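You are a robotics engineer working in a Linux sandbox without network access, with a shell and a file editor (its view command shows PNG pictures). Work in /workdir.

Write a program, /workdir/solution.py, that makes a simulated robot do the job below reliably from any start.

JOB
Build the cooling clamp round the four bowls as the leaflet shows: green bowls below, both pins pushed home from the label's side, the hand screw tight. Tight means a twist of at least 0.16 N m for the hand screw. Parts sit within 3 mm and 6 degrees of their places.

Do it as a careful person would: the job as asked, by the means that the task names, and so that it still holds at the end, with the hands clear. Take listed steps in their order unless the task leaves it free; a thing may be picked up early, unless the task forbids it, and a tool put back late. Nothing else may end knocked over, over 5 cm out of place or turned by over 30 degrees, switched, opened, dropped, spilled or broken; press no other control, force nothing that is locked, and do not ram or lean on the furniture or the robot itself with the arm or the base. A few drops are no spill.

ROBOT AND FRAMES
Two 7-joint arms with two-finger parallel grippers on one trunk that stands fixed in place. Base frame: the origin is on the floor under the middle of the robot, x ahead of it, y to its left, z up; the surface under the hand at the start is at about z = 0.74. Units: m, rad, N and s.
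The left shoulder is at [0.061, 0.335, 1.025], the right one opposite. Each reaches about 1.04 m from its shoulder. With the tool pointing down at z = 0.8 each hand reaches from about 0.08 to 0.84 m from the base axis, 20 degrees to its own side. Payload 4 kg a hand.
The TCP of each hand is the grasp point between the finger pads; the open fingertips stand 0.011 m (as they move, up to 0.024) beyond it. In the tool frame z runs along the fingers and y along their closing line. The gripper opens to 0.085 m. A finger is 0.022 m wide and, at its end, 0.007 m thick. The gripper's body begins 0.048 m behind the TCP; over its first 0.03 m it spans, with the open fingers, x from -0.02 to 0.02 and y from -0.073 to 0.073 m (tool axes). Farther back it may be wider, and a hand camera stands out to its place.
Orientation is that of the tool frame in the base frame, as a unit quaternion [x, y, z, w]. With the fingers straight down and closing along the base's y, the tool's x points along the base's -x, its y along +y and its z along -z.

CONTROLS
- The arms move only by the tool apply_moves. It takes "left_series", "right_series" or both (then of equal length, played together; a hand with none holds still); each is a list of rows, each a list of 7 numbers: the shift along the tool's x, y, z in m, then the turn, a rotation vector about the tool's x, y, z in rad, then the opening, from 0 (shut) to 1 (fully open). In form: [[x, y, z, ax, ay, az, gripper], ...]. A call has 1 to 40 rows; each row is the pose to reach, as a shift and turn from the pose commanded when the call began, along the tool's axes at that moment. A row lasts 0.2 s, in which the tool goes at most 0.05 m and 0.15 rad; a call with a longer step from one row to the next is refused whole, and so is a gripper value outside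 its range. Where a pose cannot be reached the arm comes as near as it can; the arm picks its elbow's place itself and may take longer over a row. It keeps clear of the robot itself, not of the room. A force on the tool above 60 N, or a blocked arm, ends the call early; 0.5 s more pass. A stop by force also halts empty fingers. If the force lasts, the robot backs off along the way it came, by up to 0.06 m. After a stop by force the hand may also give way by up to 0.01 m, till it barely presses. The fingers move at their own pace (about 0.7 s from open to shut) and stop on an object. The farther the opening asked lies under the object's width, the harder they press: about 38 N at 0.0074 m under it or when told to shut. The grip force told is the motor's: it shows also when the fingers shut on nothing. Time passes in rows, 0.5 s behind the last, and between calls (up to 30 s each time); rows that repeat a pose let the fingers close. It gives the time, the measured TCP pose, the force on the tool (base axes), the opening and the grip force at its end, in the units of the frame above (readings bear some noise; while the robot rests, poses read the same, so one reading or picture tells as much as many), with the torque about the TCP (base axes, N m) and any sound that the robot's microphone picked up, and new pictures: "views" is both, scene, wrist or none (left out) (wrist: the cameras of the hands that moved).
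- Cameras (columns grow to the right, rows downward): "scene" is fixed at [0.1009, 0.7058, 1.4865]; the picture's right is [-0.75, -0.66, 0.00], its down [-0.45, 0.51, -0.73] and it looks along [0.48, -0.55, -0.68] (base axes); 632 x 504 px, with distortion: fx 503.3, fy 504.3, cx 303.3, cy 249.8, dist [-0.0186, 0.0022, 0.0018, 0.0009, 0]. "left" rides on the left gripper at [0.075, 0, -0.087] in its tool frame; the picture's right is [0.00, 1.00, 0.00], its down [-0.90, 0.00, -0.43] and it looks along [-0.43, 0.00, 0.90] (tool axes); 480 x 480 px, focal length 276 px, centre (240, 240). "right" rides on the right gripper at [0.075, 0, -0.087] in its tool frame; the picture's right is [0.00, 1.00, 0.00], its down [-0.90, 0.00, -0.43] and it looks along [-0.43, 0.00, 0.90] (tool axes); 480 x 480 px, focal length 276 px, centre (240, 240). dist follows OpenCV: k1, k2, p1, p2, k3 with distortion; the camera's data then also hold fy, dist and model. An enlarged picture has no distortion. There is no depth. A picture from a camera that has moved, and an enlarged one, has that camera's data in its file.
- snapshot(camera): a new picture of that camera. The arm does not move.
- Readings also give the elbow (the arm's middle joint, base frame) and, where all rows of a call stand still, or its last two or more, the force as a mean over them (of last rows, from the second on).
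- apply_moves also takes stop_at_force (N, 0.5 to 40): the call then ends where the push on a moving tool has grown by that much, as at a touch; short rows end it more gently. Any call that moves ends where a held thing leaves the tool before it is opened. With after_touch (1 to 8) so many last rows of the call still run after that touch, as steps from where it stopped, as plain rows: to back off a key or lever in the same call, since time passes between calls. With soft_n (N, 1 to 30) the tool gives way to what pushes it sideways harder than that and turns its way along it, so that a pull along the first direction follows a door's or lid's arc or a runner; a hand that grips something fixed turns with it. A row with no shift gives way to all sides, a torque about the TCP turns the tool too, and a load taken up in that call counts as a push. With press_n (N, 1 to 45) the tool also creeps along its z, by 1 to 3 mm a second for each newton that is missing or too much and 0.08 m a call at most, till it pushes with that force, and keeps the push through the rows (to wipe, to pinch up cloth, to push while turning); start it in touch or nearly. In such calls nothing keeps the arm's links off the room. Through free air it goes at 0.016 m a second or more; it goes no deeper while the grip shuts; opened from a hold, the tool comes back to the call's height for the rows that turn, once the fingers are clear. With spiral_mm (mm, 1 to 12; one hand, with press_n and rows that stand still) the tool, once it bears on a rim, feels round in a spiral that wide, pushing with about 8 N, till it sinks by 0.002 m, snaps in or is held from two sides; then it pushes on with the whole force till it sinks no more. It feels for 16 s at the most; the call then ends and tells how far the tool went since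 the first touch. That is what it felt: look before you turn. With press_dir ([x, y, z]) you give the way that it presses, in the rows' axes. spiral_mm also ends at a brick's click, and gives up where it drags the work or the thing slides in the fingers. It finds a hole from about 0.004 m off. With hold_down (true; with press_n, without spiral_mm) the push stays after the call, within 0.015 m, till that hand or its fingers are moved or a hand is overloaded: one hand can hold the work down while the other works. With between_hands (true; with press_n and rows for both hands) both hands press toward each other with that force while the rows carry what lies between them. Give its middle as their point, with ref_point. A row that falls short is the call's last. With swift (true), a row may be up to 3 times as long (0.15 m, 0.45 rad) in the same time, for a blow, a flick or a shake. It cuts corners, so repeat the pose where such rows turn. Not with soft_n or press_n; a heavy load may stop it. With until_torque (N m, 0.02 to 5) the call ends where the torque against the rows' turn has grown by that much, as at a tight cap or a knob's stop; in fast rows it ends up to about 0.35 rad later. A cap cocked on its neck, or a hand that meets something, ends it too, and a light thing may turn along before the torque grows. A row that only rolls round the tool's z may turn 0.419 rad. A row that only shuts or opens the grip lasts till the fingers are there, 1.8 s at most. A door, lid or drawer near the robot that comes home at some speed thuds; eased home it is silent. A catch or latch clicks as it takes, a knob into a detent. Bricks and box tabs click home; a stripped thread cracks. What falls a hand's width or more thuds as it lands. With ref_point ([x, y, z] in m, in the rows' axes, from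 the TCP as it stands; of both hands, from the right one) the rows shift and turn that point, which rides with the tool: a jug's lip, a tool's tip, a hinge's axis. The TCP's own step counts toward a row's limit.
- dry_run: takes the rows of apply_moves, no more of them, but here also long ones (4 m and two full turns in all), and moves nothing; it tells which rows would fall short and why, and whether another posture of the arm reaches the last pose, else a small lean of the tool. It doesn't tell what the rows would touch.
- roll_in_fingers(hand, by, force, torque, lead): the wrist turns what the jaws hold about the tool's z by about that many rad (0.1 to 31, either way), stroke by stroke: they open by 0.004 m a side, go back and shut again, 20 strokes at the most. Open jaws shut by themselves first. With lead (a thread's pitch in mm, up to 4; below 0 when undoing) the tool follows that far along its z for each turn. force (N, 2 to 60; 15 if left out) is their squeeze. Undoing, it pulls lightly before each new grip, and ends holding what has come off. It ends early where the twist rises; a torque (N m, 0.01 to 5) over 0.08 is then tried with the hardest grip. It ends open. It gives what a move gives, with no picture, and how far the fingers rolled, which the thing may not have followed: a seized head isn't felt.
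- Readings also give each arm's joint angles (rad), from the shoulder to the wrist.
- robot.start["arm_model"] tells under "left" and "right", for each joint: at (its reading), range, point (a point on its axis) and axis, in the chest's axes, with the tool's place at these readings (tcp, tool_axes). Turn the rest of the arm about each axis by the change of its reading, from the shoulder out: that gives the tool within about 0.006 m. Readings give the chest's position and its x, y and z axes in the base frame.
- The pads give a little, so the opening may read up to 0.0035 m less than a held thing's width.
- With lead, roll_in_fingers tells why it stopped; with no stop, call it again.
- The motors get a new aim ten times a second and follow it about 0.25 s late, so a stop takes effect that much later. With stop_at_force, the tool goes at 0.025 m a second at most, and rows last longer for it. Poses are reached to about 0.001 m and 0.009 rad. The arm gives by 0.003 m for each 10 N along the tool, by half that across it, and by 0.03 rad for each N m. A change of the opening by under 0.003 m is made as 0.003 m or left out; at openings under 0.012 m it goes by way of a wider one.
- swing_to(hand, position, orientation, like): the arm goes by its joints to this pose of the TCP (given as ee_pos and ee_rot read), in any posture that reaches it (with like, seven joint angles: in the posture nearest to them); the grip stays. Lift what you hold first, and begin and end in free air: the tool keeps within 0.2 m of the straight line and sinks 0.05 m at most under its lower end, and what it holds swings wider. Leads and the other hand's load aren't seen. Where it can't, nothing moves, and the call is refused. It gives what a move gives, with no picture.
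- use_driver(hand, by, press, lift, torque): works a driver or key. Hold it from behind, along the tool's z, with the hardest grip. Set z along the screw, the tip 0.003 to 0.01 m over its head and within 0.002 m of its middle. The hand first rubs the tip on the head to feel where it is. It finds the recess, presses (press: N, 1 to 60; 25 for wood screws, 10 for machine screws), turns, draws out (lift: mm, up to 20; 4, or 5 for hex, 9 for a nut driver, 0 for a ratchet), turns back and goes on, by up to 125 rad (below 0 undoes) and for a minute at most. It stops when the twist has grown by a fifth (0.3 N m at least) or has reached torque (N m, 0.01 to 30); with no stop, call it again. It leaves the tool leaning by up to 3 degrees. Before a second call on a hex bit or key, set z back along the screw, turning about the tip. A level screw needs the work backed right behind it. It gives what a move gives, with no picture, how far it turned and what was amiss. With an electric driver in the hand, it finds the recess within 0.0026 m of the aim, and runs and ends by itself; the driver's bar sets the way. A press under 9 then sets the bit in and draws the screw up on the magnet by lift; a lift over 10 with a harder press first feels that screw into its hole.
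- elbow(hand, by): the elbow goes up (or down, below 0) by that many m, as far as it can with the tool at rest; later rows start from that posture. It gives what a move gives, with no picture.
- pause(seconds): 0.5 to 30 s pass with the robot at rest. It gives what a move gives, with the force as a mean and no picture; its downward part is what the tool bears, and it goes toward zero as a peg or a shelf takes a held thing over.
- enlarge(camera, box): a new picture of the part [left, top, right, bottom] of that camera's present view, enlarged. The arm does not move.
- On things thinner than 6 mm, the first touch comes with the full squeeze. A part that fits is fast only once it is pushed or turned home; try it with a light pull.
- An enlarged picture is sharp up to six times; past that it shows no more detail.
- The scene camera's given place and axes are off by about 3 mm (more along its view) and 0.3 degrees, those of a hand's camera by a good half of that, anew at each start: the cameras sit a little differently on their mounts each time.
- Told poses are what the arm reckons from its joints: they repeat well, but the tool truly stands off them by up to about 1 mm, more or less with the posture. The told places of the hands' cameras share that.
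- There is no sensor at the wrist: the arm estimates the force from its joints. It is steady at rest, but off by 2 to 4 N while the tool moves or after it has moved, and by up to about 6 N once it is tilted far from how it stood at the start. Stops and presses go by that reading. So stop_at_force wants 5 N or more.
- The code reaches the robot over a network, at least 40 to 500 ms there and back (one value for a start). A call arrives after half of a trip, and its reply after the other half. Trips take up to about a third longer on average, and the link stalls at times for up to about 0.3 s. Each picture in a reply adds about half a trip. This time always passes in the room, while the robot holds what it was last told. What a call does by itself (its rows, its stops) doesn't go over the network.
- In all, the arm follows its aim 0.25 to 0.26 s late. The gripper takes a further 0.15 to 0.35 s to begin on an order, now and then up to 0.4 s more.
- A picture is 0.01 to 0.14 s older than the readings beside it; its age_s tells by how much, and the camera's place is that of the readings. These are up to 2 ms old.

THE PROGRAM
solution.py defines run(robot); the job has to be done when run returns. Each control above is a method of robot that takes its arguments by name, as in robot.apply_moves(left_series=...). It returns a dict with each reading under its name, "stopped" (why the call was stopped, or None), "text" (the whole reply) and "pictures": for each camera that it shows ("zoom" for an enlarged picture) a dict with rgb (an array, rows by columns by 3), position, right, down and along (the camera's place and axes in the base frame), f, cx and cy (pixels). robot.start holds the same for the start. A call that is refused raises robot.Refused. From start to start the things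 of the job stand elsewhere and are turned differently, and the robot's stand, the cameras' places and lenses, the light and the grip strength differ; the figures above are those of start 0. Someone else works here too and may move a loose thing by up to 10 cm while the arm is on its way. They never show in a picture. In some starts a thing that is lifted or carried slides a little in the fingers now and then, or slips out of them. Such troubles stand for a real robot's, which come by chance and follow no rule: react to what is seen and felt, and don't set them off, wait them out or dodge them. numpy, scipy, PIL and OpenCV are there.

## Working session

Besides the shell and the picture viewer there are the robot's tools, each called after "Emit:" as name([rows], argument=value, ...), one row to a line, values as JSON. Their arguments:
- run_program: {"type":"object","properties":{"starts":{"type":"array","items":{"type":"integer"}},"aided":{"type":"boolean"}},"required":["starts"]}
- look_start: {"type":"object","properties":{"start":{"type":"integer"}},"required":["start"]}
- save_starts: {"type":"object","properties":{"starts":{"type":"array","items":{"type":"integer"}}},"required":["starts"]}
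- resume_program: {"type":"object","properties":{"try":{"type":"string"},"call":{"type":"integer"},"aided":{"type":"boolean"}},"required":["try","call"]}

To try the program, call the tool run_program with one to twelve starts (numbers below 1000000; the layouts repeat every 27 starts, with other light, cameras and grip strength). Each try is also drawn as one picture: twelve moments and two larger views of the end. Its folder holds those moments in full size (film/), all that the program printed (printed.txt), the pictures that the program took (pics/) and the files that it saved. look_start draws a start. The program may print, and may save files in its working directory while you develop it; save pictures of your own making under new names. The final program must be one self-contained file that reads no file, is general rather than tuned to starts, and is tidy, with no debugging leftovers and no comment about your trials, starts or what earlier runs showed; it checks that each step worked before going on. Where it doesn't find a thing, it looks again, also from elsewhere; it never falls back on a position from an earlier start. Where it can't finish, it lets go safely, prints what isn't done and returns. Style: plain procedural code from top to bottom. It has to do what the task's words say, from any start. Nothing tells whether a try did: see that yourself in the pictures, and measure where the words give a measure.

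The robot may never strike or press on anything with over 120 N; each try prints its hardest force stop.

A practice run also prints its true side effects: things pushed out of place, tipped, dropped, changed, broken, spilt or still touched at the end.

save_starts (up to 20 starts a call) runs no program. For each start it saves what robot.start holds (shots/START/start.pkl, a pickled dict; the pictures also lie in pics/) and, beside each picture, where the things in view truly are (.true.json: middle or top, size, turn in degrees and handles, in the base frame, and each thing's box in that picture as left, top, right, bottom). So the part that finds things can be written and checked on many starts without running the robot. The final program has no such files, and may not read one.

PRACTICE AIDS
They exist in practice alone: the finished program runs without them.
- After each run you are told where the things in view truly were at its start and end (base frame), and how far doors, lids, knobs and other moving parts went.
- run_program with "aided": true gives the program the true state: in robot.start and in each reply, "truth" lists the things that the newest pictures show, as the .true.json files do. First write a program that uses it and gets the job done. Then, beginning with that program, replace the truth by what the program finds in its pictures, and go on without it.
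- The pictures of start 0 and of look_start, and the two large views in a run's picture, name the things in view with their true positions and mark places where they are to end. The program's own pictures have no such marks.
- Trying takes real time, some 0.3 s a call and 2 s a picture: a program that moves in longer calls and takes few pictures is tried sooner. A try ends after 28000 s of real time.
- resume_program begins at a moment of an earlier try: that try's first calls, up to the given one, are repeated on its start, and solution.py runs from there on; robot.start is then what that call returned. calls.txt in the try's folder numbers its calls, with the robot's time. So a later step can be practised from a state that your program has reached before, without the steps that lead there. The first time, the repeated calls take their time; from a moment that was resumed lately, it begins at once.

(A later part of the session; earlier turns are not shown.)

```bash
cd /workdir; cat > summ.py <<'E'
import json,pickle,numpy as np
from PIL import Image
for s in range(40):
    d=pickle.load(open(f'shots/{s}/start.pkl','rb'))
    th={}
    L=[]
    for c in ['scene','left','right']:
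        for t in json.load(open(f'shots/{s}/pics/000_{c}.true.json'))['things']:
            k=(t['name'],tuple(t['centre']))
            th[k]=t
    print(s,d['left_ee_pos'],d['right_ee_pos'],d['pictures']['scene']['position'])
    print('   ',' | '.join(f"{t['name'].replace(' foil bowl','').replace('guide ','').replace('locking ','').replace('clamp ','')} {t['centre'][0]:.3f},{t['centre'][1]:.3f},{t['centre'][2]:.3f} y{t['yaw']:.0f}" for t in th.values()))
E
python3 summ.py
cat > mont.py <<'E'
import pickle,numpy as np
from PIL import Image
for g in range(3):
    im=Image.new('RGB',(632*3,504*3))
    for i in range(9):
        d=pickle.load(open(f'shots/{g*9+i}/start.pkl','rb'))
        im.paste(Image.fromarray(d['pictures']['scene']['rgb']),(632*(i%3),504*(i//3)))
    im.save(f'/tmp/m{g}.png')
E
python3 mont.py
```

```text
0 [0.4451, 0.1157, 1.0408] [0.4791, -0.256, 1.017] [0.1009 0.7058 1.4865]
    rod 0.735,-0.145,0.789 y-90 | rod 0.735,-0.200,0.789 y-90 | rod 0.735,-0.255,0.789 y-90 | rod 0.735,-0.310,0.789 y-90 | green 0.733,0.433,0.769 y-118 | green 0.486,0.250,0.769 y102 | gold 0.702,0.247,0.769 y-90 | gold 0.504,0.447,0.769 y123 | wooden former 0.625,-0.220,0.780 y-90 | yoke bar 0.710,0.030,0.759 y-90 | pin 0.519,-0.155,0.767 y-90 | pin 0.519,-0.220,0.767 y-90 | hand screw 0.505,-0.300,0.777 y90 | base 0.545,0.030,0.815 y-90 | parts board 0.620,0.030,0.759 y-90
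1 [0.4133, 0.2013, 1.0928] [0.4674, -0.2775, 1.0346] [0.1949 0.7782 1.5601]
    rod 0.735,-0.095,0.789 y-90 | rod 0.735,-0.150,0.789 y-90 | rod 0.735,-0.205,0.789 y-90 | rod 0.735,-0.260,0.789 y-90 | green 0.751,0.526,0.769 y-129 | green 0.538,0.297,0.769 y-90 | gold 0.702,0.297,0.769 y-90 | gold 0.447,0.507,0.767 y31 | wooden former 0.625,-0.170,0.780 y-90 | yoke bar 0.710,0.080,0.759 y-90 | pin 0.519,-0.105,0.767 y-90 | pin 0.519,-0.170,0.767 y-90 | hand screw 0.505,-0.250,0.777 y90 | base 0.545,0.080,0.815 y-90 | parts board 0.620,0.080,0.759 y-90
2 [0.4235, 0.1772, 1.0981] [0.4779, -0.2588, 1.0206] [0.3401 0.8922 1.4416]
    rod 0.735,-0.095,0.789 y-90 | rod 0.735,-0.150,0.789 y-90 | rod 0.735,-0.205,0.789 y-90 | rod 0.735,-0.260,0.789 y-90 | green 0.779,0.500,0.769 y-121 | green 0.538,0.297,0.769 y-90 | gold 0.702,0.297,0.769 y-90 | gold 0.513,0.480,0.769 y173 | wooden former 0.625,-0.170,0.780 y-90 | yoke bar 0.710,0.080,0.759 y-90 | pin 0.519,-0.105,0.767 y-90 | pin 0.519,-0.170,0.767 y-90 | hand screw 0.505,-0.250,0.777 y90 | base 0.545,0.080,0.815 y-90 | parts board 0.620,0.080,0.759 y-90
3 [0.4852, 0.2452, 1.0521] [0.5108, -0.1855, 1.0108] [0.315  0.9713 1.4537]
    rod 0.735,0.005,0.789 y-90 | rod 0.735,-0.050,0.789 y-90 | rod 0.735,-0.105,0.789 y-90 | rod 0.735,-0.160,0.789 y-90 | green 0.783,0.595,0.769 y-38 | green 0.538,0.397,0.769 y-90 | gold 0.702,0.397,0.769 y-90 | gold 0.538,0.559,0.769 y-90 | wooden former 0.625,-0.070,0.780 y-90 | yoke bar 0.710,0.180,0.759 y-90 | pin 0.519,-0.005,0.767 y-90 | pin 0.519,-0.070,0.767 y-90 | hand screw 0.505,-0.150,0.777 y90 | base 0.545,0.180,0.815 y-90 | parts board 0.620,0.180,0.759 y-90
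4 [0.4222, 0.1825, 1.1104] [0.4281, -0.168, 1.1058] [0.1689 1.1076 1.7867]
    rod 0.735,-0.045,0.789 y-90 | rod 0.735,-0.100,0.789 y-90 | rod 0.735,-0.155,0.789 y-90 | rod 0.735,-0.210,0.789 y-90 | green 0.777,0.557,0.769 y39 | green 0.538,0.347,0.769 y-90 | gold 0.702,0.347,0.769 y-90 | gold 0.559,0.598,0.765 y73 | wooden former 0.625,-0.120,0.780 y-90 | yoke bar 0.710,0.130,0.759 y-90 | pin 0.519,-0.055,0.767 y-90 | pin 0.519,-0.120,0.767 y-90 | hand screw 0.505,-0.200,0.777 y90 | base 0.545,0.130,0.815 y-90 | parts board 0.620,0.130,0.759 y-90
5 [0.4991, 0.2155, 1.0411] [0.4984, -0.2173, 1.0576] [ 0.0335 -0.8676  2.1635]
    rod 0.735,-0.095,0.789 y-90 | rod 0.735,-0.150,0.789 y-90 | rod 0.735,-0.205,0.789 y-90 | rod 0.735,-0.260,0.789 y-90 | green 0.735,0.455,0.769 y4 | green 0.493,0.313,0.769 y0 | gold 0.702,0.297,0.769 y-90 | gold 0.541,0.498,0.769 y-50 | wooden former 0.625,-0.170,0.780 y-90 | yoke bar 0.710,0.080,0.759 y-90 | pin 0.519,-0.105,0.767 y-90 | pin 0.519,-0.170,0.767 y-90 | hand screw 0.505,-0.250,0.777 y90 | base 0.545,0.080,0.815 y-90 | parts board 0.620,0.080,0.759 y-90
6 [0.5133, 0.178, 1.0377] [0.5053, -0.1996, 1.0021] [0.2374 0.7183 1.5774]
    rod 0.735,-0.095,0.789 y-90 | rod 0.735,-0.150,0.789 y-90 | rod 0.735,-0.205,0.789 y-90 | rod 0.735,-0.260,0.789 y-90 | green 0.748,0.467,0.769 y151 | green 0.538,0.297,0.769 y-90 | gold 0.702,0.297,0.769 y-90 | gold 0.456,0.462,0.769 y75 | wooden former 0.625,-0.170,0.780 y-90 | yoke bar 0.710,0.080,0.759 y-90 | pin 0.519,-0.105,0.767 y-90 | pin 0.519,-0.170,0.767 y-90 | hand screw 0.505,-0.250,0.777 y90 | base 0.545,0.080,0.815 y-90 | parts board 0.620,0.080,0.759 y-90 | cooling leaflet 0.895,0.078,0.873 y-91
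7 [0.4411, 0.1295, 1.0846] [0.4758, -0.2633, 1.0753] [0.0643 1.0316 1.7477]
    rod 0.735,-0.095,0.789 y-90 | rod 0.735,-0.150,0.789 y-90 | rod 0.735,-0.205,0.789 y-90 | rod 0.735,-0.260,0.789 y-90 | green 0.748,0.527,0.769 y-12 | green 0.538,0.297,0.769 y-90 | gold 0.702,0.297,0.769 y-90 | gold 0.509,0.497,0.769 y-127 | wooden former 0.625,-0.170,0.780 y-90 | yoke bar 0.710,0.080,0.759 y-90 | pin 0.519,-0.105,0.767 y-90 | pin 0.519,-0.170,0.767 y-90 | hand screw 0.505,-0.250,0.777 y90 | base 0.545,0.080,0.815 y-90 | parts board 0.620,0.080,0.759 y-90
8 [0.4867, 0.2422, 1.0258] [0.4442, -0.1194, 1.0872] [0.3435 0.9631 1.4841]
    rod 0.735,0.005,0.789 y-90 | rod 0.735,-0.050,0.789 y-90 | rod 0.735,-0.105,0.789 y-90 | rod 0.735,-0.160,0.789 y-90 | green 0.748,0.569,0.769 y-25 | green 0.446,0.404,0.767 y-92 | gold 0.702,0.397,0.769 y-90 | gold 0.522,0.586,0.769 y-58 | wooden former 0.625,-0.070,0.780 y-90 | yoke bar 0.716,0.146,0.759 y-78 | pin 0.519,-0.005,0.767 y-90 | pin 0.519,-0.070,0.767 y-90 | hand screw 0.505,-0.150,0.777 y90 | base 0.545,0.180,0.815 y-90 | parts board 0.620,0.180,0.759 y-90 | cooling leaflet 0.890,0.180,0.873 y-90
9 [0.4359, 0.1462, 1.0517] [0.4311, -0.1608, 1.057] [0.1896 1.065  1.7604]
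    rod 0.735,-0.095,0.789 y-90 | rod 0.735,-0.150,0.789 y-90 | rod 0.735,-0.205,0.789 y-90 | rod 0.735,-0.260,0.789 y-90 | green 0.731,0.506,0.769 y168 | green 0.538,0.297,0.769 y-90 | gold 0.702,0.297,0.769 y-90 | gold 0.460,0.484,0.769 y17 | wooden former 0.625,-0.170,0.780 y-90 | yoke bar 0.710,0.080,0.759 y-90 | pin 0.519,-0.105,0.767 y-90 | pin 0.519,-0.170,0.767 y-90 | hand screw 0.505,-0.250,0.777 y90 | base 0.545,0.080,0.815 y-90 | parts board 0.620,0.080,0.759 y-90
10 [0.4903, 0.2362, 1.0336] [0.507, -0.1972, 1.055] [ 0.2694 -0.0398  1.8214]
    rod 0.735,-0.095,0.789 y-90 | rod 0.735,-0.150,0.789 y-90 | rod 0.735,-0.205,0.789 y-90 | rod 0.735,-0.260,0.789 y-90 | green 0.703,0.507,0.769 y91 | green 0.538,0.297,0.769 y-90 | gold 0.702,0.297,0.769 y-90 | gold 0.490,0.537,0.768 y-157 | wooden former 0.625,-0.170,0.780 y-90 | yoke bar 0.710,0.080,0.759 y-90 | pin 0.519,-0.105,0.767 y-90 | pin 0.519,-0.170,0.767 y-90 | hand screw 0.505,-0.250,0.777 y90 | base 0.545,0.080,0.815 y-90 | parts board 0.620,0.080,0.759 y-90
11 [0.4274, 0.1689, 1.0573] [0.4306, -0.161, 1.1081] [0.2037 0.9654 1.8746]
    rod 0.735,-0.095,0.789 y-90 | rod 0.735,-0.150,0.789 y-90 | rod 0.735,-0.205,0.789 y-90 | rod 0.735,-0.260,0.789 y-90 | green 0.759,0.473,0.769 y-134 | green 0.538,0.297,0.769 y-90 | gold 0.702,0.297,0.769 y-90 | gold 0.538,0.514,0.769 y127 | wooden former 0.625,-0.170,0.780 y-90 | yoke bar 0.710,0.080,0.759 y-90 | pin 0.519,-0.105,0.767 y-90 | pin 0.519,-0.170,0.767 y-90 | hand screw 0.505,-0.250,0.777 y90 | base 0.545,0.080,0.815 y-90 | parts board 0.620,0.080,0.759 y-90
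12 [0.508, 0.1922, 1.031] [0.5058, -0.1976, 1.0276] [0.1293 0.8598 1.419 ]
    rod 0.735,-0.095,0.789 y-90 | rod 0.735,-0.150,0.789 y-90 | rod 0.735,-0.205,0.789 y-90 | rod 0.735,-0.260,0.789 y-90 | green 0.759,0.471,0.769 y-153 | green 0.465,0.311,0.769 y1 | gold 0.702,0.297,0.769 y-90 | gold 0.519,0.548,0.765 y164 | wooden former 0.625,-0.170,0.780 y-90 | yoke bar 0.710,0.080,0.759 y-90 | pin 0.519,-0.105,0.767 y-90 | pin 0.519,-0.170,0.767 y-90 | hand screw 0.505,-0.250,0.777 y90 | base 0.545,0.080,0.815 y-90 | parts board 0.620,0.080,0.759 y-90 | cooling leaflet 0.890,0.080,0.873 y-90
13 [0.4458, 0.1116, 1.0975] [0.4619, -0.2877, 1.0207] [0.1759 1.0977 1.6452]
    rod 0.735,-0.145,0.789 y-90 | rod 0.735,-0.200,0.789 y-90 | rod 0.735,-0.255,0.789 y-90 | rod 0.735,-0.310,0.789 y-90 | green 0.783,0.425,0.769 y-176 | green 0.538,0.247,0.769 y-90 | gold 0.702,0.247,0.769 y-90 | gold 0.464,0.428,0.769 y-68 | wooden former 0.625,-0.220,0.780 y-90 | yoke bar 0.710,0.030,0.759 y-90 | pin 0.519,-0.155,0.767 y-90 | pin 0.519,-0.220,0.767 y-90 | hand screw 0.505,-0.300,0.777 y90 | base 0.545,0.030,0.815 y-90 | parts board 0.620,0.030,0.759 y-90
14 [0.4554, 0.0618, 1.1111] [0.474, -0.2662, 1.0022] [-0.1289  1.2922  1.851 ]
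    rod 0.735,-0.195,0.789 y-90 | rod 0.735,-0.250,0.789 y-90 | rod 0.735,-0.305,0.789 y-90 | rod 0.735,-0.360,0.789 y-90 | green 0.769,0.373,0.769 y-111 | green 0.538,0.197,0.769 y-90 | gold 0.702,0.197,0.769 y-90 | gold 0.530,0.423,0.769 y15 | wooden former 0.625,-0.270,0.780 y-90 | yoke bar 0.740,-0.020,0.759 y99 | pin 0.519,-0.205,0.767 y-90 | pin 0.519,-0.270,0.767 y-90 | hand screw 0.505,-0.350,0.777 y90 | base 0.545,-0.020,0.815 y-90 | parts board 0.620,-0.020,0.759 y-90
15 [0.4243, 0.1776, 1.072] [0.5308, -0.224, 1.004] [-0.0787  0.9374  1.7448]
    rod 0.735,-0.095,0.789 y-90 | rod 0.735,-0.150,0.789 y-90 | rod 0.735,-0.205,0.789 y-90 | rod 0.735,-0.260,0.789 y-90 | green 0.744,0.522,0.769 y-152 | green 0.518,0.297,0.769 y-165 | gold 0.702,0.297,0.769 y-90 | gold 0.545,0.513,0.769 y-154 | wooden former 0.625,-0.170,0.780 y-90 | yoke bar 0.710,0.080,0.759 y-90 | pin 0.519,-0.105,0.767 y-90 | pin 0.519,-0.170,0.767 y-90 | hand screw 0.505,-0.250,0.777 y90 | base 0.545,0.080,0.815 y-90 | parts board 0.620,0.080,0.759 y-90
16 [0.5018, 0.2068, 1.0476] [0.4169, -0.1937, 1.0727] [0.0299 1.1424 1.5688]
    rod 0.735,-0.095,0.789 y-90 | rod 0.735,-0.150,0.789 y-90 | rod 0.735,-0.205,0.789 y-90 | rod 0.735,-0.260,0.789 y-90 | green 0.772,0.502,0.769 y54 | green 0.426,0.297,0.764 y-91 | gold 0.702,0.297,0.769 y-90 | gold 0.504,0.503,0.769 y120 | wooden former 0.625,-0.170,0.780 y-90 | yoke bar 0.710,0.080,0.759 y-90 | pin 0.519,-0.105,0.767 y-90 | pin 0.519,-0.170,0.767 y-90 | hand screw 0.505,-0.250,0.777 y90 | base 0.545,0.080,0.815 y-90 | parts board 0.620,0.080,0.759 y-90
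17 [0.417, 0.1934, 1.0748] [0.4326, -0.156, 1.0704] [0.1615 1.2555 1.5958]
    rod 0.735,-0.045,0.789 y-90 | rod 0.735,-0.100,0.789 y-90 | rod 0.735,-0.155,0.789 y-90 | rod 0.735,-0.210,0.789 y-90 | green 0.763,0.521,0.769 y-3 | green 0.538,0.347,0.769 y-90 | gold 0.702,0.347,0.769 y-90 | gold 0.530,0.523,0.769 y160 | wooden former 0.756,-0.303,0.780 y-139 | yoke bar 0.710,0.130,0.759 y-90 | pin 0.519,-0.055,0.767 y-90 | pin 0.519,-0.120,0.767 y-90 | hand screw 0.505,-0.200,0.777 y90 | base 0.545,0.130,0.815 y-90 | parts board 0.620,0.130,0.759 y-90
18 [0.4263, 0.1738, 1.11] [0.4218, -0.1834, 1.0856] [-0.0472  1.0768  1.6342]
    rod 0.735,-0.095,0.789 y-90 | rod 0.735,-0.150,0.789 y-90 | rod 0.735,-0.205,0.789 y-90 | rod 0.735,-0.260,0.789 y-90 | green 0.781,0.516,0.769 y-81 | green 0.538,0.297,0.769 y-90 | gold 0.702,0.297,0.769 y-90 | gold 0.476,0.522,0.769 y-22 | wooden former 0.625,-0.170,0.780 y-90 | yoke bar 0.710,0.080,0.759 y-90 | pin 0.519,-0.105,0.767 y-90 | pin 0.519,-0.170,0.767 y-90 | hand screw 0.505,-0.250,0.777 y90 | base 0.545,0.080,0.815 y-90 | parts board 0.620,0.080,0.759 y-90
19 [0.5113, 0.1837, 1.0407] [0.4015, -0.2238, 1.1095] [0.0119 1.1161 1.5703]
    rod 0.735,-0.095,0.789 y-90 | rod 0.735,-0.150,0.789 y-90 | rod 0.735,-0.205,0.789 y-90 | rod 0.735,-0.260,0.789 y-90 | green 0.755,0.501,0.769 y59 | green 0.538,0.297,0.769 y-90 | gold 0.702,0.297,0.769 y-90 | gold 0.476,0.470,0.769 y125 | wooden former 0.625,-0.170,0.780 y-90 | yoke bar 0.710,0.080,0.759 y-90 | pin 0.519,-0.105,0.767 y-90 | pin 0.519,-0.170,0.767 y-90 | hand screw 0.505,-0.250,0.777 y90 | base 0.545,0.080,0.815 y-90 | parts board 0.620,0.080,0.759 y-90 | cooling leaflet 0.896,0.070,0.873 y-90
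20 [0.5121, 0.1811, 1.0351] [0.4229, -0.1802, 1.0696] [0.0803 0.8372 1.4168]
    rod 0.735,-0.095,0.789 y-90 | rod 0.735,-0.150,0.789 y-90 | rod 0.735,-0.205,0.789 y-90 | rod 0.735,-0.260,0.789 y-90 | green 0.775,0.501,0.769 y-16 | green 0.426,0.328,0.764 y-88 | gold 0.702,0.297,0.769 y-90 | gold 0.458,0.512,0.769 y-36 | wooden former 0.625,-0.170,0.780 y-90 | yoke bar 0.710,0.080,0.759 y-90 | pin 0.519,-0.105,0.767 y-90 | pin 0.519,-0.170,0.767 y-90 | hand screw 0.505,-0.250,0.777 y90 | base 0.545,0.080,0.815 y-90 | parts board 0.620,0.080,0.759 y-90 | cooling leaflet 0.890,0.080,0.873 y-90
21 [0.4974, 0.2193, 1.0081] [0.4986, -0.2924, 1.0614] [ 0.0024 -0.4075  1.4438]
    rod 0.735,-0.095,0.789 y-90 | rod 0.735,-0.150,0.789 y-90 | rod 0.735,-0.205,0.789 y-90 | rod 0.735,-0.260,0.789 y-90 | green 0.751,0.518,0.769 y5 | green 0.538,0.297,0.769 y-90 | gold 0.702,0.297,0.769 y-90 | gold 0.525,0.524,0.769 y72 | wooden former 0.625,-0.170,0.780 y-90 | yoke bar 0.710,0.080,0.759 y-90 | pin 0.519,-0.105,0.767 y-90 | pin 0.519,-0.170,0.767 y-90 | hand screw 0.505,-0.250,0.777 y90 | base 0.545,0.080,0.815 y-90 | parts board 0.620,0.080,0.759 y-90 | cooling leaflet 0.890,0.080,0.873 y-90
22 [0.5178, 0.1647, 1.0194] [0.412, -0.2036, 1.1041] [0.2676 0.9523 1.4315]
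    rod 0.735,-0.095,0.789 y-90 | rod 0.735,-0.150,0.789 y-90 | rod 0.735,-0.205,0.789 y-90 | rod 0.735,-0.260,0.789 y-90 | green 0.790,0.467,0.768 y-60 | green 0.508,0.314,0.769 y13 | gold 0.702,0.297,0.769 y-90 | gold 0.487,0.548,0.765 y-130 | wooden former 0.625,-0.170,0.780 y-90 | yoke bar 0.710,0.080,0.759 y-90 | pin 0.519,-0.105,0.767 y-90 | pin 0.519,-0.170,0.767 y-90 | hand screw 0.505,-0.250,0.777 y90 | base 0.545,0.080,0.815 y-90 | parts board 0.620,0.080,0.759 y-90 | cooling leaflet 0.890,0.080,0.873 y-90
23 [0.5196, 0.159, 1.0037] [0.4289, -0.1653, 1.0763] [0.2664 0.8126 1.5558]
    rod 0.735,-0.095,0.789 y-90 | rod 0.735,-0.150,0.789 y-90 | rod 0.735,-0.205,0.789 y-90 | rod 0.735,-0.260,0.789 y-90 | green 0.702,0.459,0.769 y-90 | green 0.506,0.303,0.769 y-1 | gold 0.702,0.297,0.769 y-90 | gold 0.490,0.507,0.769 y137 | wooden former 0.625,-0.170,0.780 y-90 | yoke bar 0.710,0.080,0.759 y-90 | pin 0.519,-0.105,0.767 y-90 | pin 0.519,-0.170,0.767 y-90 | hand screw 0.505,-0.250,0.777 y90 | base 0.545,0.080,0.815 y-90 | parts board 0.620,0.080,0.759 y-90 | cooling leaflet 0.896,0.174,0.873 y-89
24 [0.5329, 0.1073, 1.0144] [0.5367, -0.3244, 1.0067] [0.0663 0.7597 1.403 ]
    rod 0.735,-0.145,0.789 y-90 | rod 0.735,-0.200,0.789 y-90 | rod 0.735,-0.255,0.789 y-90 | rod 0.735,-0.310,0.789 y-90 | green 0.773,0.467,0.769 y64 | green 0.538,0.247,0.769 y-90 | gold 0.702,0.247,0.769 y-90 | gold 0.477,0.451,0.769 y57 | wooden former 0.625,-0.220,0.780 y-90 | yoke bar 0.710,0.030,0.759 y-90 | pin 0.519,-0.155,0.767 y-90 | pin 0.519,-0.220,0.767 y-90 | hand screw 0.505,-0.300,0.777 y90 | base 0.545,0.030,0.815 y-90 | parts board 0.620,0.030,0.759 y-90 | cooling leaflet 0.892,0.018,0.873 y-90
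25 [0.5015, 0.2079, 1.0463] [0.504, -0.2036, 1.0257] [0.1948 1.1781 1.6637]
    rod 0.735,-0.095,0.789 y-90 | rod 0.735,-0.150,0.789 y-90 | rod 0.735,-0.205,0.789 y-90 | rod 0.735,-0.260,0.789 y-90 | green 0.730,0.536,0.768 y-171 | green 0.476,0.301,0.769 y-82 | gold 0.648,0.303,0.769 y82 | gold 0.558,0.513,0.769 y97 | wooden former 0.625,-0.170,0.780 y-90 | yoke bar 0.710,0.080,0.759 y-90 | pin 0.519,-0.105,0.767 y-90 | pin 0.519,-0.170,0.767 y-90 | hand screw 0.505,-0.250,0.777 y90 | base 0.545,0.080,0.815 y-90 | parts board 0.620,0.080,0.759 y-90
26 [0.4967, 0.2203, 1.0021] [0.4507, -0.0889, 1.0602] [0.3308 0.993  1.4749]
    rod 0.735,0.005,0.789 y-90 | rod 0.735,-0.050,0.789 y-90 | rod 0.735,-0.105,0.789 y-90 | rod 0.735,-0.160,0.789 y-90 | green 0.643,0.595,0.769 y43 | green 0.423,0.409,0.763 y-90 | gold 0.702,0.397,0.769 y-90 | gold 0.445,0.593,0.767 y-74 | wooden former 0.625,-0.070,0.780 y-90 | yoke bar 0.710,0.180,0.759 y-90 | pin 0.519,-0.005,0.767 y-90 | pin 0.519,-0.070,0.767 y-90 | hand screw 0.505,-0.150,0.777 y90 | base 0.545,0.180,0.815 y-90 | parts board 0.620,0.180,0.759 y-90 | cooling leaflet 0.890,0.180,0.873 y-90
27 [0.4398, 0.1341, 1.063] [0.4878, -0.2405, 1.0588] [0.1234 0.7098 1.5005]
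    rod 0.735,-0.145,0.789 y-90 | rod 0.735,-0.200,0.789 y-90 | rod 0.735,-0.255,0.789 y-90 | rod 0.735,-0.310,0.789 y-90 | green 0.733,0.433,0.769 y-118 | green 0.486,0.250,0.769 y102 | gold 0.702,0.247,0.769 y-90 | gold 0.504,0.447,0.769 y123 | wooden former 0.625,-0.220,0.780 y-90 | yoke bar 0.710,0.030,0.759 y-90 | pin 0.519,-0.155,0.767 y-90 | pin 0.519,-0.220,0.767 y-90 | hand screw 0.505,-0.300,0.777 y90 | base 0.545,0.030,0.815 y-90 | parts board 0.620,0.030,0.759 y-90
28 [0.4375, 0.1417, 1.0723] [0.4837, -0.2466, 1.036] [0.1016 0.7327 1.5374]
    rod 0.735,-0.095,0.789 y-90 | rod 0.735,-0.150,0.789 y-90 | rod 0.735,-0.205,0.789 y-90 | rod 0.735,-0.260,0.789 y-90 | green 0.751,0.526,0.769 y-129 | green 0.538,0.297,0.769 y-90 | gold 0.702,0.297,0.769 y-90 | gold 0.447,0.507,0.767 y31 | wooden former 0.625,-0.170,0.780 y-90 | yoke bar 0.710,0.080,0.759 y-90 | pin 0.519,-0.105,0.767 y-90 | pin 0.519,-0.170,0.767 y-90 | hand screw 0.505,-0.250,0.777 y90 | base 0.545,0.080,0.815 y-90 | parts board 0.620,0.080,0.759 y-90
29 [0.4942, 0.2271, 1.0195] [0.491, -0.2335, 1.064] [0.2056 1.0736 1.7373]
    rod 0.735,-0.095,0.789 y-90 | rod 0.735,-0.150,0.789 y-90 | rod 0.735,-0.205,0.789 y-90 | rod 0.735,-0.260,0.789 y-90 | green 0.779,0.500,0.769 y-121 | green 0.538,0.297,0.769 y-90 | gold 0.702,0.297,0.769 y-90 | gold 0.513,0.480,0.769 y173 | wooden former 0.625,-0.170,0.780 y-90 | yoke bar 0.710,0.080,0.759 y-90 | pin 0.519,-0.105,0.767 y-90 | pin 0.519,-0.170,0.767 y-90 | hand screw 0.505,-0.250,0.777 y90 | base 0.545,0.080,0.815 y-90 | parts board 0.620,0.080,0.759 y-90
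30 [0.4965, 0.2201, 1.0295] [0.4324, -0.1537, 1.0663] [ 0.0652 -0.8057  2.113 ]
    rod 0.735,0.005,0.789 y-90 | rod 0.735,-0.050,0.789 y-90 | rod 0.735,-0.105,0.789 y-90 | rod 0.735,-0.160,0.789 y-90 | green 0.783,0.595,0.769 y-38 | green 0.538,0.397,0.769 y-90 | gold 0.702,0.397,0.769 y-90 | gold 0.538,0.559,0.769 y-90 | wooden former 0.625,-0.070,0.780 y-90 | yoke bar 0.710,0.180,0.759 y-90 | pin 0.519,-0.005,0.767 y-90 | pin 0.519,-0.070,0.767 y-90 | hand screw 0.505,-0.150,0.777 y90 | base 0.545,0.180,0.815 y-90 | parts board 0.620,0.180,0.759 y-90 | cooling leaflet 0.890,0.180,0.873 y-90
31 [0.4879, 0.2393, 1.0182] [0.4423, -0.1249, 1.0638] [0.3124 0.9245 1.5092]
    rod 0.735,-0.045,0.789 y-90 | rod 0.735,-0.100,0.789 y-90 | rod 0.735,-0.155,0.789 y-90 | rod 0.735,-0.210,0.789 y-90 | green 0.777,0.557,0.769 y39 | green 0.538,0.347,0.769 y-90 | gold 0.702,0.347,0.769 y-90 | gold 0.559,0.598,0.765 y73 | wooden former 0.625,-0.120,0.780 y-90 | yoke bar 0.710,0.130,0.759 y-90 | pin 0.519,-0.055,0.767 y-90 | pin 0.519,-0.120,0.767 y-90 | hand screw 0.505,-0.200,0.777 y90 | base 0.545,0.130,0.815 y-90 | parts board 0.620,0.130,0.759 y-90
32 [0.4886, 0.2368, 1.0103] [0.4313, -0.1604, 1.1038] [ 0.3294 -0.4789  1.5775]
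    rod 0.735,-0.095,0.789 y-90 | rod 0.735,-0.150,0.789 y-90 | rod 0.735,-0.205,0.789 y-90 | rod 0.735,-0.260,0.789 y-90 | green 0.735,0.455,0.769 y4 | green 0.493,0.313,0.769 y0 | gold 0.702,0.297,0.769 y-90 | gold 0.541,0.498,0.769 y-50 | wooden former 0.625,-0.170,0.780 y-90 | yoke bar 0.710,0.080,0.759 y-90 | pin 0.519,-0.105,0.767 y-90 | pin 0.519,-0.170,0.767 y-90 | hand screw 0.505,-0.250,0.777 y90 | base 0.545,0.080,0.815 y-90 | parts board 0.620,0.080,0.759 y-90
33 [0.44, 0.134, 1.0823] [0.4072, -0.2121, 1.0925] [0.2212 0.8376 1.9451]
    rod 0.735,-0.095,0.789 y-90 | rod 0.735,-0.150,0.789 y-90 | rod 0.735,-0.205,0.789 y-90 | rod 0.735,-0.260,0.789 y-90 | green 0.748,0.467,0.769 y151 | green 0.538,0.297,0.769 y-90 | gold 0.702,0.297,0.769 y-90 | gold 0.456,0.462,0.769 y76 | wooden former 0.625,-0.170,0.780 y-90 | yoke bar 0.710,0.080,0.759 y-90 | pin 0.519,-0.105,0.767 y-90 | pin 0.519,-0.170,0.767 y-90 | hand screw 0.505,-0.250,0.777 y90 | base 0.545,0.080,0.815 y-90 | parts board 0.620,0.080,0.759 y-90
34 [0.5027, 0.2067, 1.0148] [0.5023, -0.2075, 1.0355] [ 0.3476 -0.5725  1.4646]
    rod 0.735,-0.095,0.789 y-90 | rod 0.735,-0.150,0.789 y-90 | rod 0.735,-0.205,0.789 y-90 | rod 0.735,-0.260,0.789 y-90 | green 0.748,0.527,0.769 y-12 | green 0.538,0.297,0.769 y-90 | gold 0.702,0.297,0.769 y-90 | gold 0.509,0.497,0.769 y-127 | wooden former 0.625,-0.170,0.780 y-90 | yoke bar 0.710,0.080,0.759 y-90 | pin 0.519,-0.105,0.767 y-90 | pin 0.519,-0.170,0.767 y-90 | hand screw 0.505,-0.250,0.777 y90 | base 0.545,0.080,0.815 y-90 | parts board 0.620,0.080,0.759 y-90 | cooling leaflet 0.891,0.073,0.873 y-90
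35 [0.4964, 0.2209, 1.0536] [0.4385, -0.1389, 1.1039] [ 0.0333 -0.6375  2.2492]
    rod 0.735,0.005,0.789 y-90 | rod 0.735,-0.050,0.789 y-90 | rod 0.735,-0.105,0.789 y-90 | rod 0.735,-0.160,0.789 y-90 | green 0.748,0.569,0.769 y-25 | green 0.446,0.404,0.767 y-92 | gold 0.702,0.397,0.769 y-90 | gold 0.522,0.586,0.769 y-58 | wooden former 0.625,-0.070,0.780 y-90 | yoke bar 0.716,0.146,0.759 y-78 | pin 0.519,-0.005,0.767 y-90 | pin 0.519,-0.070,0.767 y-90 | hand screw 0.505,-0.150,0.777 y90 | base 0.545,0.180,0.815 y-90 | parts board 0.620,0.180,0.759 y-90
36 [0.5173, 0.1661, 1.0106] [0.4251, -0.1767, 1.1093] [0.3165 0.2626 1.8292]
    rod 0.735,-0.095,0.789 y-90 | rod 0.735,-0.150,0.789 y-90 | rod 0.735,-0.205,0.789 y-90 | rod 0.735,-0.260,0.789 y-90 | green 0.731,0.506,0.769 y168 | green 0.538,0.297,0.769 y-90 | gold 0.702,0.297,0.769 y-90 | gold 0.460,0.484,0.769 y17 | wooden former 0.625,-0.170,0.780 y-90 | yoke bar 0.710,0.080,0.759 y-90 | pin 0.519,-0.105,0.767 y-90 | pin 0.519,-0.170,0.767 y-90 | hand screw 0.505,-0.250,0.777 y90 | base 0.545,0.080,0.815 y-90 | parts board 0.620,0.080,0.759 y-90 | cooling leaflet 0.894,0.120,0.873 y-91
37 [0.4316, 0.1593, 1.0529] [0.4241, -0.1779, 1.0974] [-0.0453  1.4834  1.853 ]
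    rod 0.735,-0.095,0.789 y-90 | rod 0.735,-0.150,0.789 y-90 | rod 0.735,-0.205,0.789 y-90 | rod 0.735,-0.260,0.789 y-90 | green 0.703,0.507,0.769 y91 | green 0.538,0.297,0.769 y-90 | gold 0.702,0.297,0.769 y-90 | gold 0.490,0.537,0.768 y-157 | wooden former 0.625,-0.170,0.780 y-90 | yoke bar 0.710,0.080,0.759 y-90 | pin 0.519,-0.105,0.767 y-90 | pin 0.519,-0.170,0.767 y-90 | hand screw 0.505,-0.250,0.777 y90 | base 0.545,0.080,0.815 y-90 | parts board 0.620,0.080,0.759 y-90
38 [0.4433, 0.1217, 1.0692] [0.4786, -0.2575, 1.0304] [0.2589 0.7856 1.5645]
    rod 0.735,-0.095,0.789 y-90 | rod 0.735,-0.150,0.789 y-90 | rod 0.735,-0.205,0.789 y-90 | rod 0.735,-0.260,0.789 y-90 | green 0.759,0.473,0.769 y-134 | green 0.538,0.297,0.769 y-90 | gold 0.702,0.297,0.769 y-90 | gold 0.538,0.514,0.769 y127 | wooden former 0.625,-0.170,0.780 y-90 | yoke bar 0.710,0.080,0.759 y-90 | pin 0.519,-0.105,0.767 y-90 | pin 0.519,-0.170,0.767 y-90 | hand screw 0.505,-0.250,0.777 y90 | base 0.545,0.080,0.815 y-90 | parts board 0.620,0.080,0.759 y-90
39 [0.4393, 0.1358, 1.0702] [0.3968, -0.233, 1.1037] [0.0978 0.8627 1.3834]
    rod 0.735,-0.095,0.789 y-90 | rod 0.735,-0.150,0.789 y-90 | rod 0.735,-0.205,0.789 y-90 | rod 0.735,-0.260,0.789 y-90 | green 0.759,0.471,0.769 y-153 | green 0.465,0.311,0.769 y1 | gold 0.702,0.297,0.769 y-90 | gold 0.519,0.548,0.765 y164 | wooden former 0.625,-0.170,0.780 y-90 | yoke bar 0.710,0.080,0.759 y-90 | pin 0.519,-0.105,0.767 y-90 | pin 0.519,-0.170,0.767 y-90 | hand screw 0.505,-0.250,0.777 y90 | base 0.545,0.080,0.815 y-90 | parts board 0.620,0.080,0.759 y-90
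```

View /tmp/m0.png

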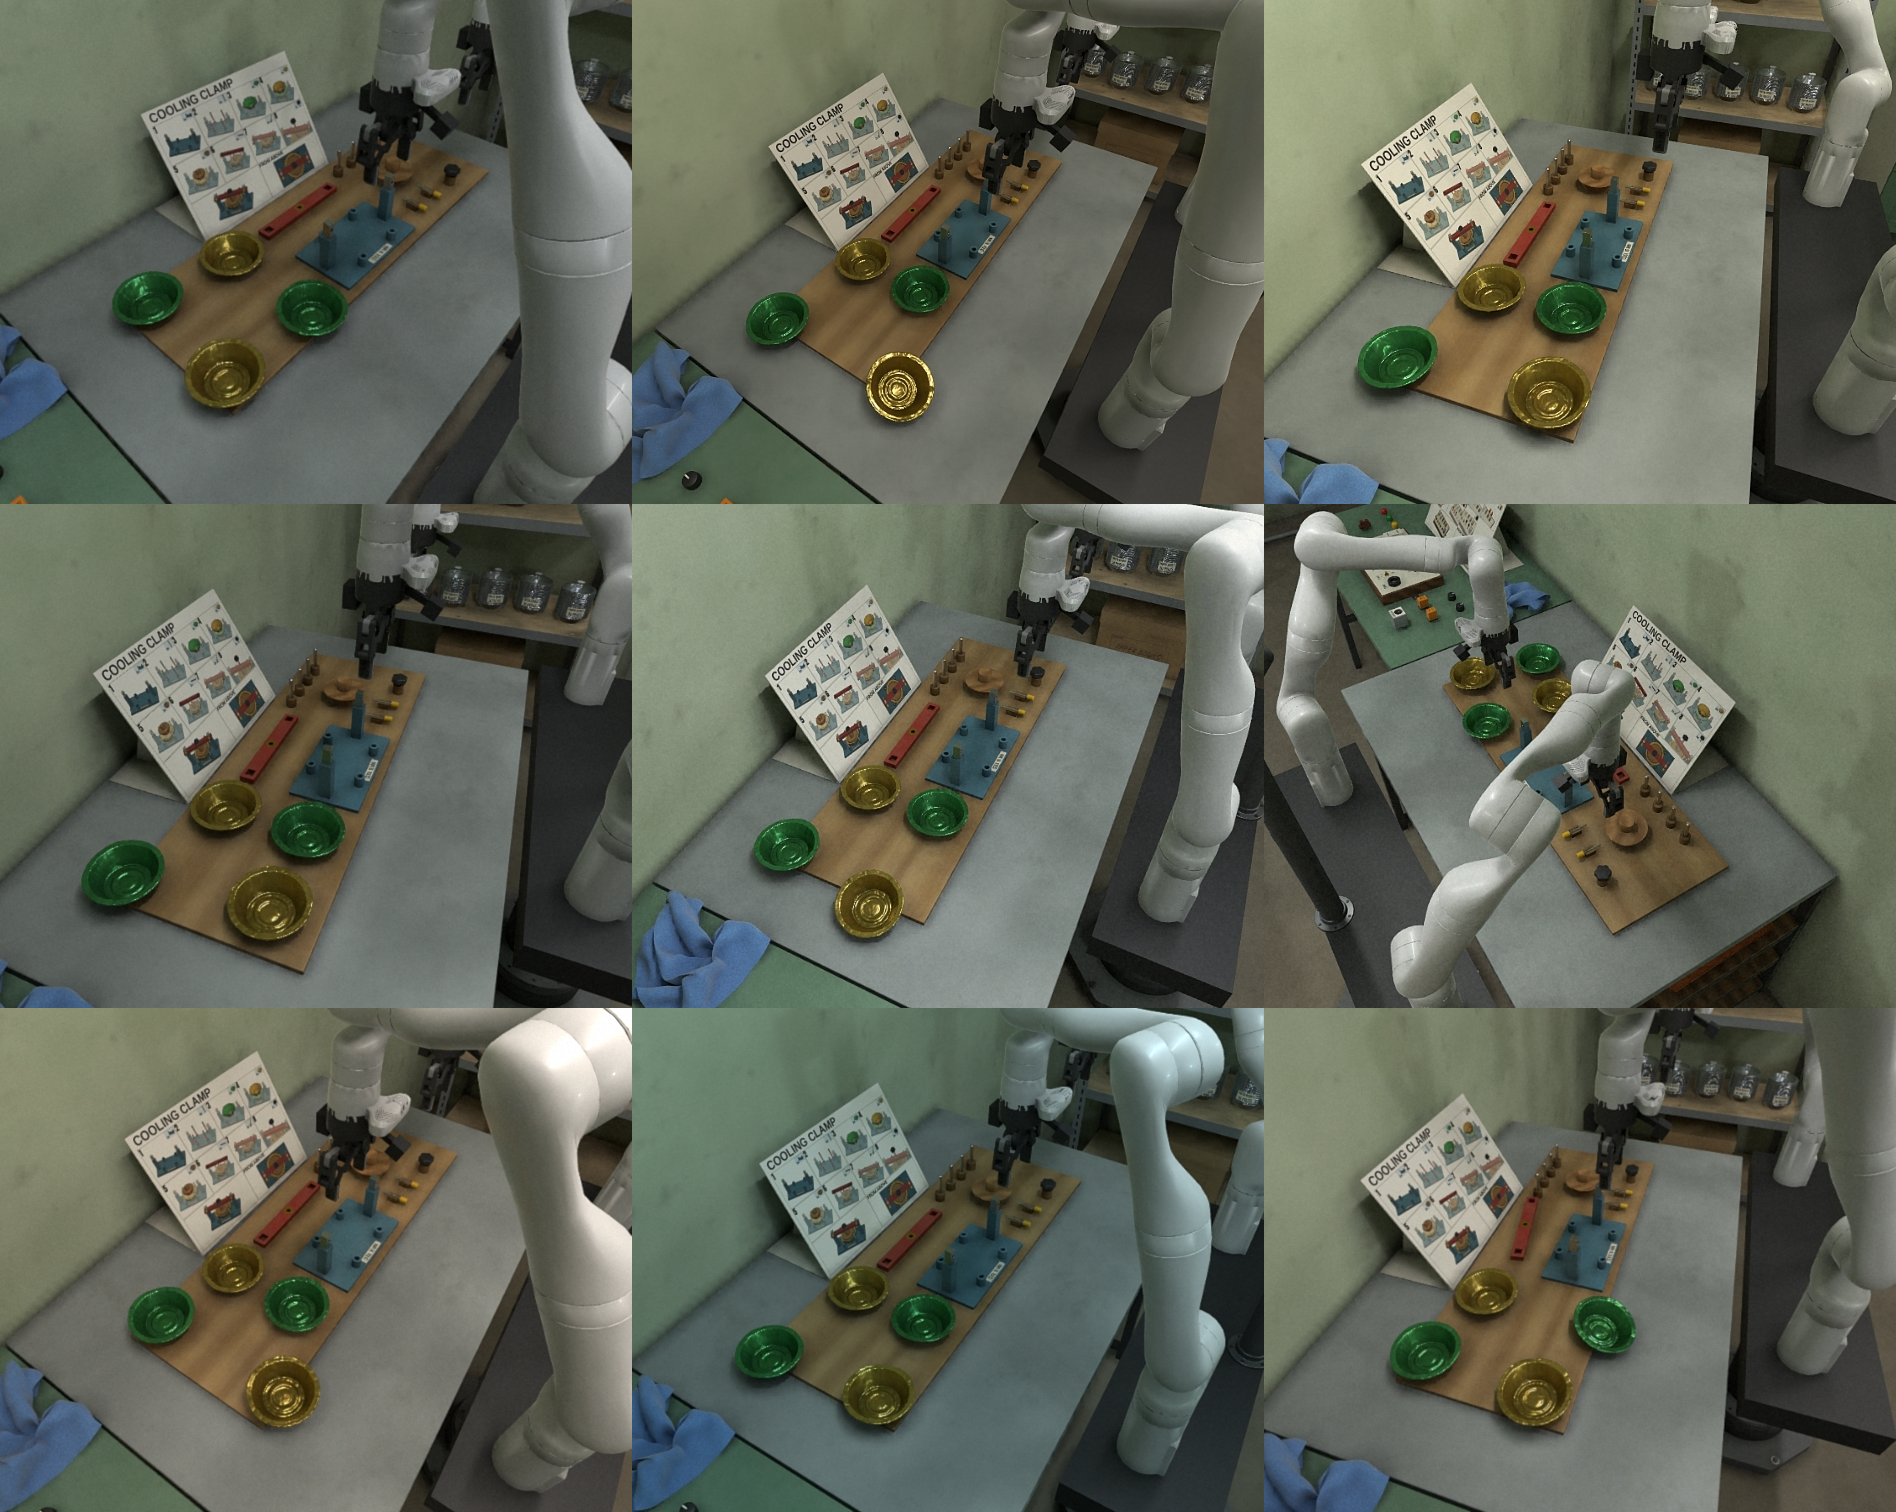

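```bash
cd /workdir; cat > solution.py <<'E'
import numpy as np
from scipy.spatial.transform import Rotation as Rot
from PIL import Image

def look_R(yaw=0, pitch=0):
    return Rot.from_euler('z',yaw,degrees=True)*Rot.from_euler('y',-pitch,degrees=True)*Rot.from_quat([0,1,0,0])

def run(robot):
    st=dict(robot.start)
    def go(h,p,R,g=1.0,views='none'):
        nonlocal st
        p0=np.array(st[h+'_ee_pos']);R0=Rot.from_quat(st[h+'_ee_rot'])
        d=R0.inv().apply(np.array(p)-p0); a=(R0.inv()*R).as_rotvec()
        n=int(max(np.linalg.norm(d)/0.04,np.linalg.norm(a)/0.12))+1
        rows=[[*(d*i/n),*(a*i/n),g] for i in range(1,n+1)]
        st=robot.apply_moves(**{h+'_series':rows},views=views)
        print(h,p,st[h+'_ee_pos'],st['stopped'])
        return st
    # leaflet
    go('right',[0.45,-0.35,1.1],look_R())
    r=go('left',[0.68,0.03,1.0],look_R(0,35),views='wrist')
    print(r['text'])
    for b in [[0,0,480,480],[120,60,360,300],[120,60,240,180],[240,60,360,180],[120,180,240,300],[240,180,360,300]]:
        z=robot.enlarge(camera='left',box=b)
        print({k:(v if k!='rgb' else v.shape) for k,v in z['pictures']['zoom'].items()})
    robot.enlarge(camera='scene',box=[130,40,340,240])
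E
```

```text
(no output)
```

Emit:
run_program(starts=[0])

```text
start 0: the program ran to its end; ended at 8 s after 9 calls; force stops 0; side effects: none; picture: runs/003_start0/film.png
truly, at the start (base frame, m): guide rod middle [0.735, -0.145, 0.789], turned -90.0 degrees; guide rod middle [0.735, -0.2, 0.789], turned -90.0 degrees; guide rod middle [0.735, -0.255, 0.789], turned -90.0 degrees; guide rod middle [0.735, -0.31, 0.789], turned -90.0 degrees; green foil bowl middle [0.733, 0.433, 0.769], turned -118.0 degrees; green foil bowl middle [0.486, 0.25, 0.769], turned 102.0 degrees; gold foil bowl middle [0.702, 0.247, 0.769], turned -90.0 degrees; gold foil bowl middle [0.504, 0.447, 0.769], turned 123.0 degrees; wooden former middle [0.625, -0.22, 0.78], turned -90.0 degrees; yoke bar middle [0.71, 0.03, 0.759], turned -90.0 degrees; locking pin middle [0.519, -0.155, 0.767], turned -90.0 degrees; locking pin middle [0.519, -0.22, 0.767], turned -90.0 degrees; hand screw middle [0.505, -0.3, 0.777], turned 90.0 degrees; clamp base middle [0.545, 0.03, 0.815], turned -90.0 degrees; clamp parts board middle [0.62, 0.03, 0.759], turned -90.0 degrees
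truly, at the end (base frame, m): guide rod middle [0.735, -0.145, 0.789], turned -90.0 degrees; guide rod middle [0.735, -0.2, 0.789], turned -90.0 degrees; guide rod middle [0.735, -0.255, 0.789], turned -90.0 degrees; guide rod middle [0.735, -0.31, 0.789], turned -90.0 degrees; green foil bowl middle [0.733, 0.433, 0.769], turned -118.0 degrees; green foil bowl middle [0.486, 0.25, 0.769], turned 102.0 degrees; gold foil bowl middle [0.702, 0.247, 0.769], turned -90.0 degrees; gold foil bowl middle [0.504, 0.447, 0.769], turned 123.0 degrees; wooden former middle [0.625, -0.22, 0.78], turned -90.0 degrees; yoke bar middle [0.71, 0.03, 0.759], turned -90.0 degrees; locking pin middle [0.519, -0.155, 0.767], turned -90.0 degrees; locking pin middle [0.519, -0.22, 0.767], turned -90.0 degrees; hand screw middle [0.505, -0.3, 0.777], turned 90.0 degrees; clamp parts board middle [0.62, 0.03, 0.759], turned -90.0 degrees; clamp base middle [0.545, 0.03, 0.815], turned -90.0 degrees; cooling clamp leaflet middle [0.89, 0.03, 0.873], turned -90.0 degrees
right [0.45, -0.35, 1.1] [0.4498, -0.3507, 1.1] None
left [0.68, 0.03, 1.0] [0.68, 0.0295, 1.0001] None
time: 4.2
left_ee_pos: [0.68, 0.0295, 1.0001]
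left_ee_rot: [0.001, 0.954, 0.0, 0.3]
left_ft_force: [1.7, -0.7, 0.1]
left_wrist_torque: [0.07, 0.28, 0.04]
left_finger_gap: 0.0851
left_grip_force: 0.1
left_joint angles: [0.415, 0.641, -0.319, 1.321, 0.763, 0.822, 2.091]
left_elbow: [0.2909, 0.234, 1.363]
right_ee_pos: [0.4499, -0.3503, 1.0998]
right_ee_rot: [-0.001, 1.0, 0.0, 0.001]
right_ft_force: [-0.8, 0.9, -1.3]
right_wrist_torque: [-0.1, 0.09, -0.1]
right_finger_gap: 0.0851
right_grip_force: 0.0
right_joint angles: [-0.916, 0.473, -1.368, 1.452, 0.463, 1.583, 2.723]
right_elbow: [0.1652, -0.4841, 1.4022]
left joints allow a turn about the tool's z of: [1.047, -6.283]
chest position: [-0.0001, 0.0, 1.0248]
chest axes: [[1.0, 0.0, 0.0], [0.0, 1.0, 0.0], [0.0, 0.0, 1.0]]
{'position': array([0.567 , 0.0285, 1.0286]), 'right': array([1.e-03, 1.e+00, 9.e-04]), 'down': array([ 0.4932, -0.0013,  0.8699]), 'along': array([ 8.698e-01, -5.000e-04, -4.932e-01]), 'f': 276.2, 'cx': 240.0, 'cy': 240.0, 'age_s': 0.118, 'rgb': (480, 480, 3)}
{'position': array([0.567 , 0.0285, 1.0285]), 'right': array([9.e-04, 1.e+00, 1.e-03]), 'down': array([ 0.4936, -0.0013,  0.8697]), 'along': array([ 8.696e-01, -3.000e-04, -4.936e-01]), 'f': 552.5, 'cx': 240.0, 'cy': 360.0, 'age_s': 0.124, 'rgb': (480, 480, 3)}
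{'position': array([0.567 , 0.0285, 1.0285]), 'right': array([9.e-04, 1.e+00, 1.e-03]), 'down': array([ 0.4936, -0.0013,  0.8697]), 'along': array([ 8.696e-01, -3.000e-04, -4.936e-01]), 'f': 1104.9, 'cx': 480.0, 'cy': 720.0, 'age_s': 0.121, 'rgb': (480, 480, 3)}
{'position': array([0.567 , 0.0285, 1.0285]), 'right': array([9.e-04, 1.e+00, 1.e-03]), 'down': array([ 0.4935, -0.0013,  0.8698]), 'along': array([ 8.697e-01, -3.000e-04, -4.935e-01]), 'f': 1104.9, 'cx': 0.0, 'cy': 720.0, 'age_s': 0.104, 'rgb': (480, 480, 3)}
{'position': array([0.567 , 0.0285, 1.0285]), 'right': array([9.e-04, 1.e+00, 9.e-04]), 'down': array([ 0.4935, -0.0013,  0.8697]), 'along': array([ 8.697e-01, -3.000e-04, -4.936e-01]), 'f': 1104.9, 'cx': 480.0, 'cy': 240.0, 'age_s': 0.12, 'rgb': (480, 480, 3)}
{'position': array([0.567 , 0.0285, 1.0285]), 'right': array([9.e-04, 1.e+00, 9.e-04]), 'down': array([ 0.4935, -0.0012,  0.8698]), 'along': array([ 8.697e-01, -3.000e-04, -4.935e-01]), 'f': 1104.9, 'cx': 0.0, 'cy': 240.0, 'age_s': 0.117, 'rgb': (480, 480, 3)}
```

```bash
cd /workdir; ls runs/003_start0 runs/003_start0/pics; cat runs/003_start0/calls.txt; python3 -c "
from PIL import Image
import glob
f=sorted(glob.glob('runs/003_start0/pics/*zoom*.png'));print(f)
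im=Image.new('RGB',(1440,960))
im.paste(Image.open(f[0]),(0,0));im.paste(Image.open(f[1]),(0,480))
for i in range(4): im.paste(Image.open(f[2+i]),(480+480*(i%2),480*(i//2)))
im.save('/tmp/a.png')"
```

```text
runs/003_start0:
calls.txt
film
film.png
pics
printed.txt
solution.py

runs/003_start0/pics:
000_left.json
000_left.png
000_right.json
000_right.png
000_scene.json
000_scene.png
002_left.json
002_left.png
003_zoom.json
003_zoom.png
004_zoom.json
004_zoom.png
006_zoom.json
006_zoom.png
007_zoom.json
007_zoom.png
008_zoom.json
008_zoom.png
009_zoom.json
009_zoom.png
010_zoom.json
010_zoom.png
1 1.7 s apply_moves
2 4.2 s apply_moves
3 4.8 s enlarge
4 5.3 s enlarge
5 5.8 s enlarge
6 6.4 s enlarge
7 6.9 s enlarge
8 7.5 s enlarge
9 8.1 s enlarge
['runs/003_start0/pics/003_zoom.png', 'runs/003_start0/pics/004_zoom.png', 'runs/003_start0/pics/006_zoom.png', 'runs/003_start0/pics/007_zoom.png', 'runs/003_start0/pics/008_zoom.png', 'runs/003_start0/pics/009_zoom.png', 'runs/003_start0/pics/010_zoom.png']
```

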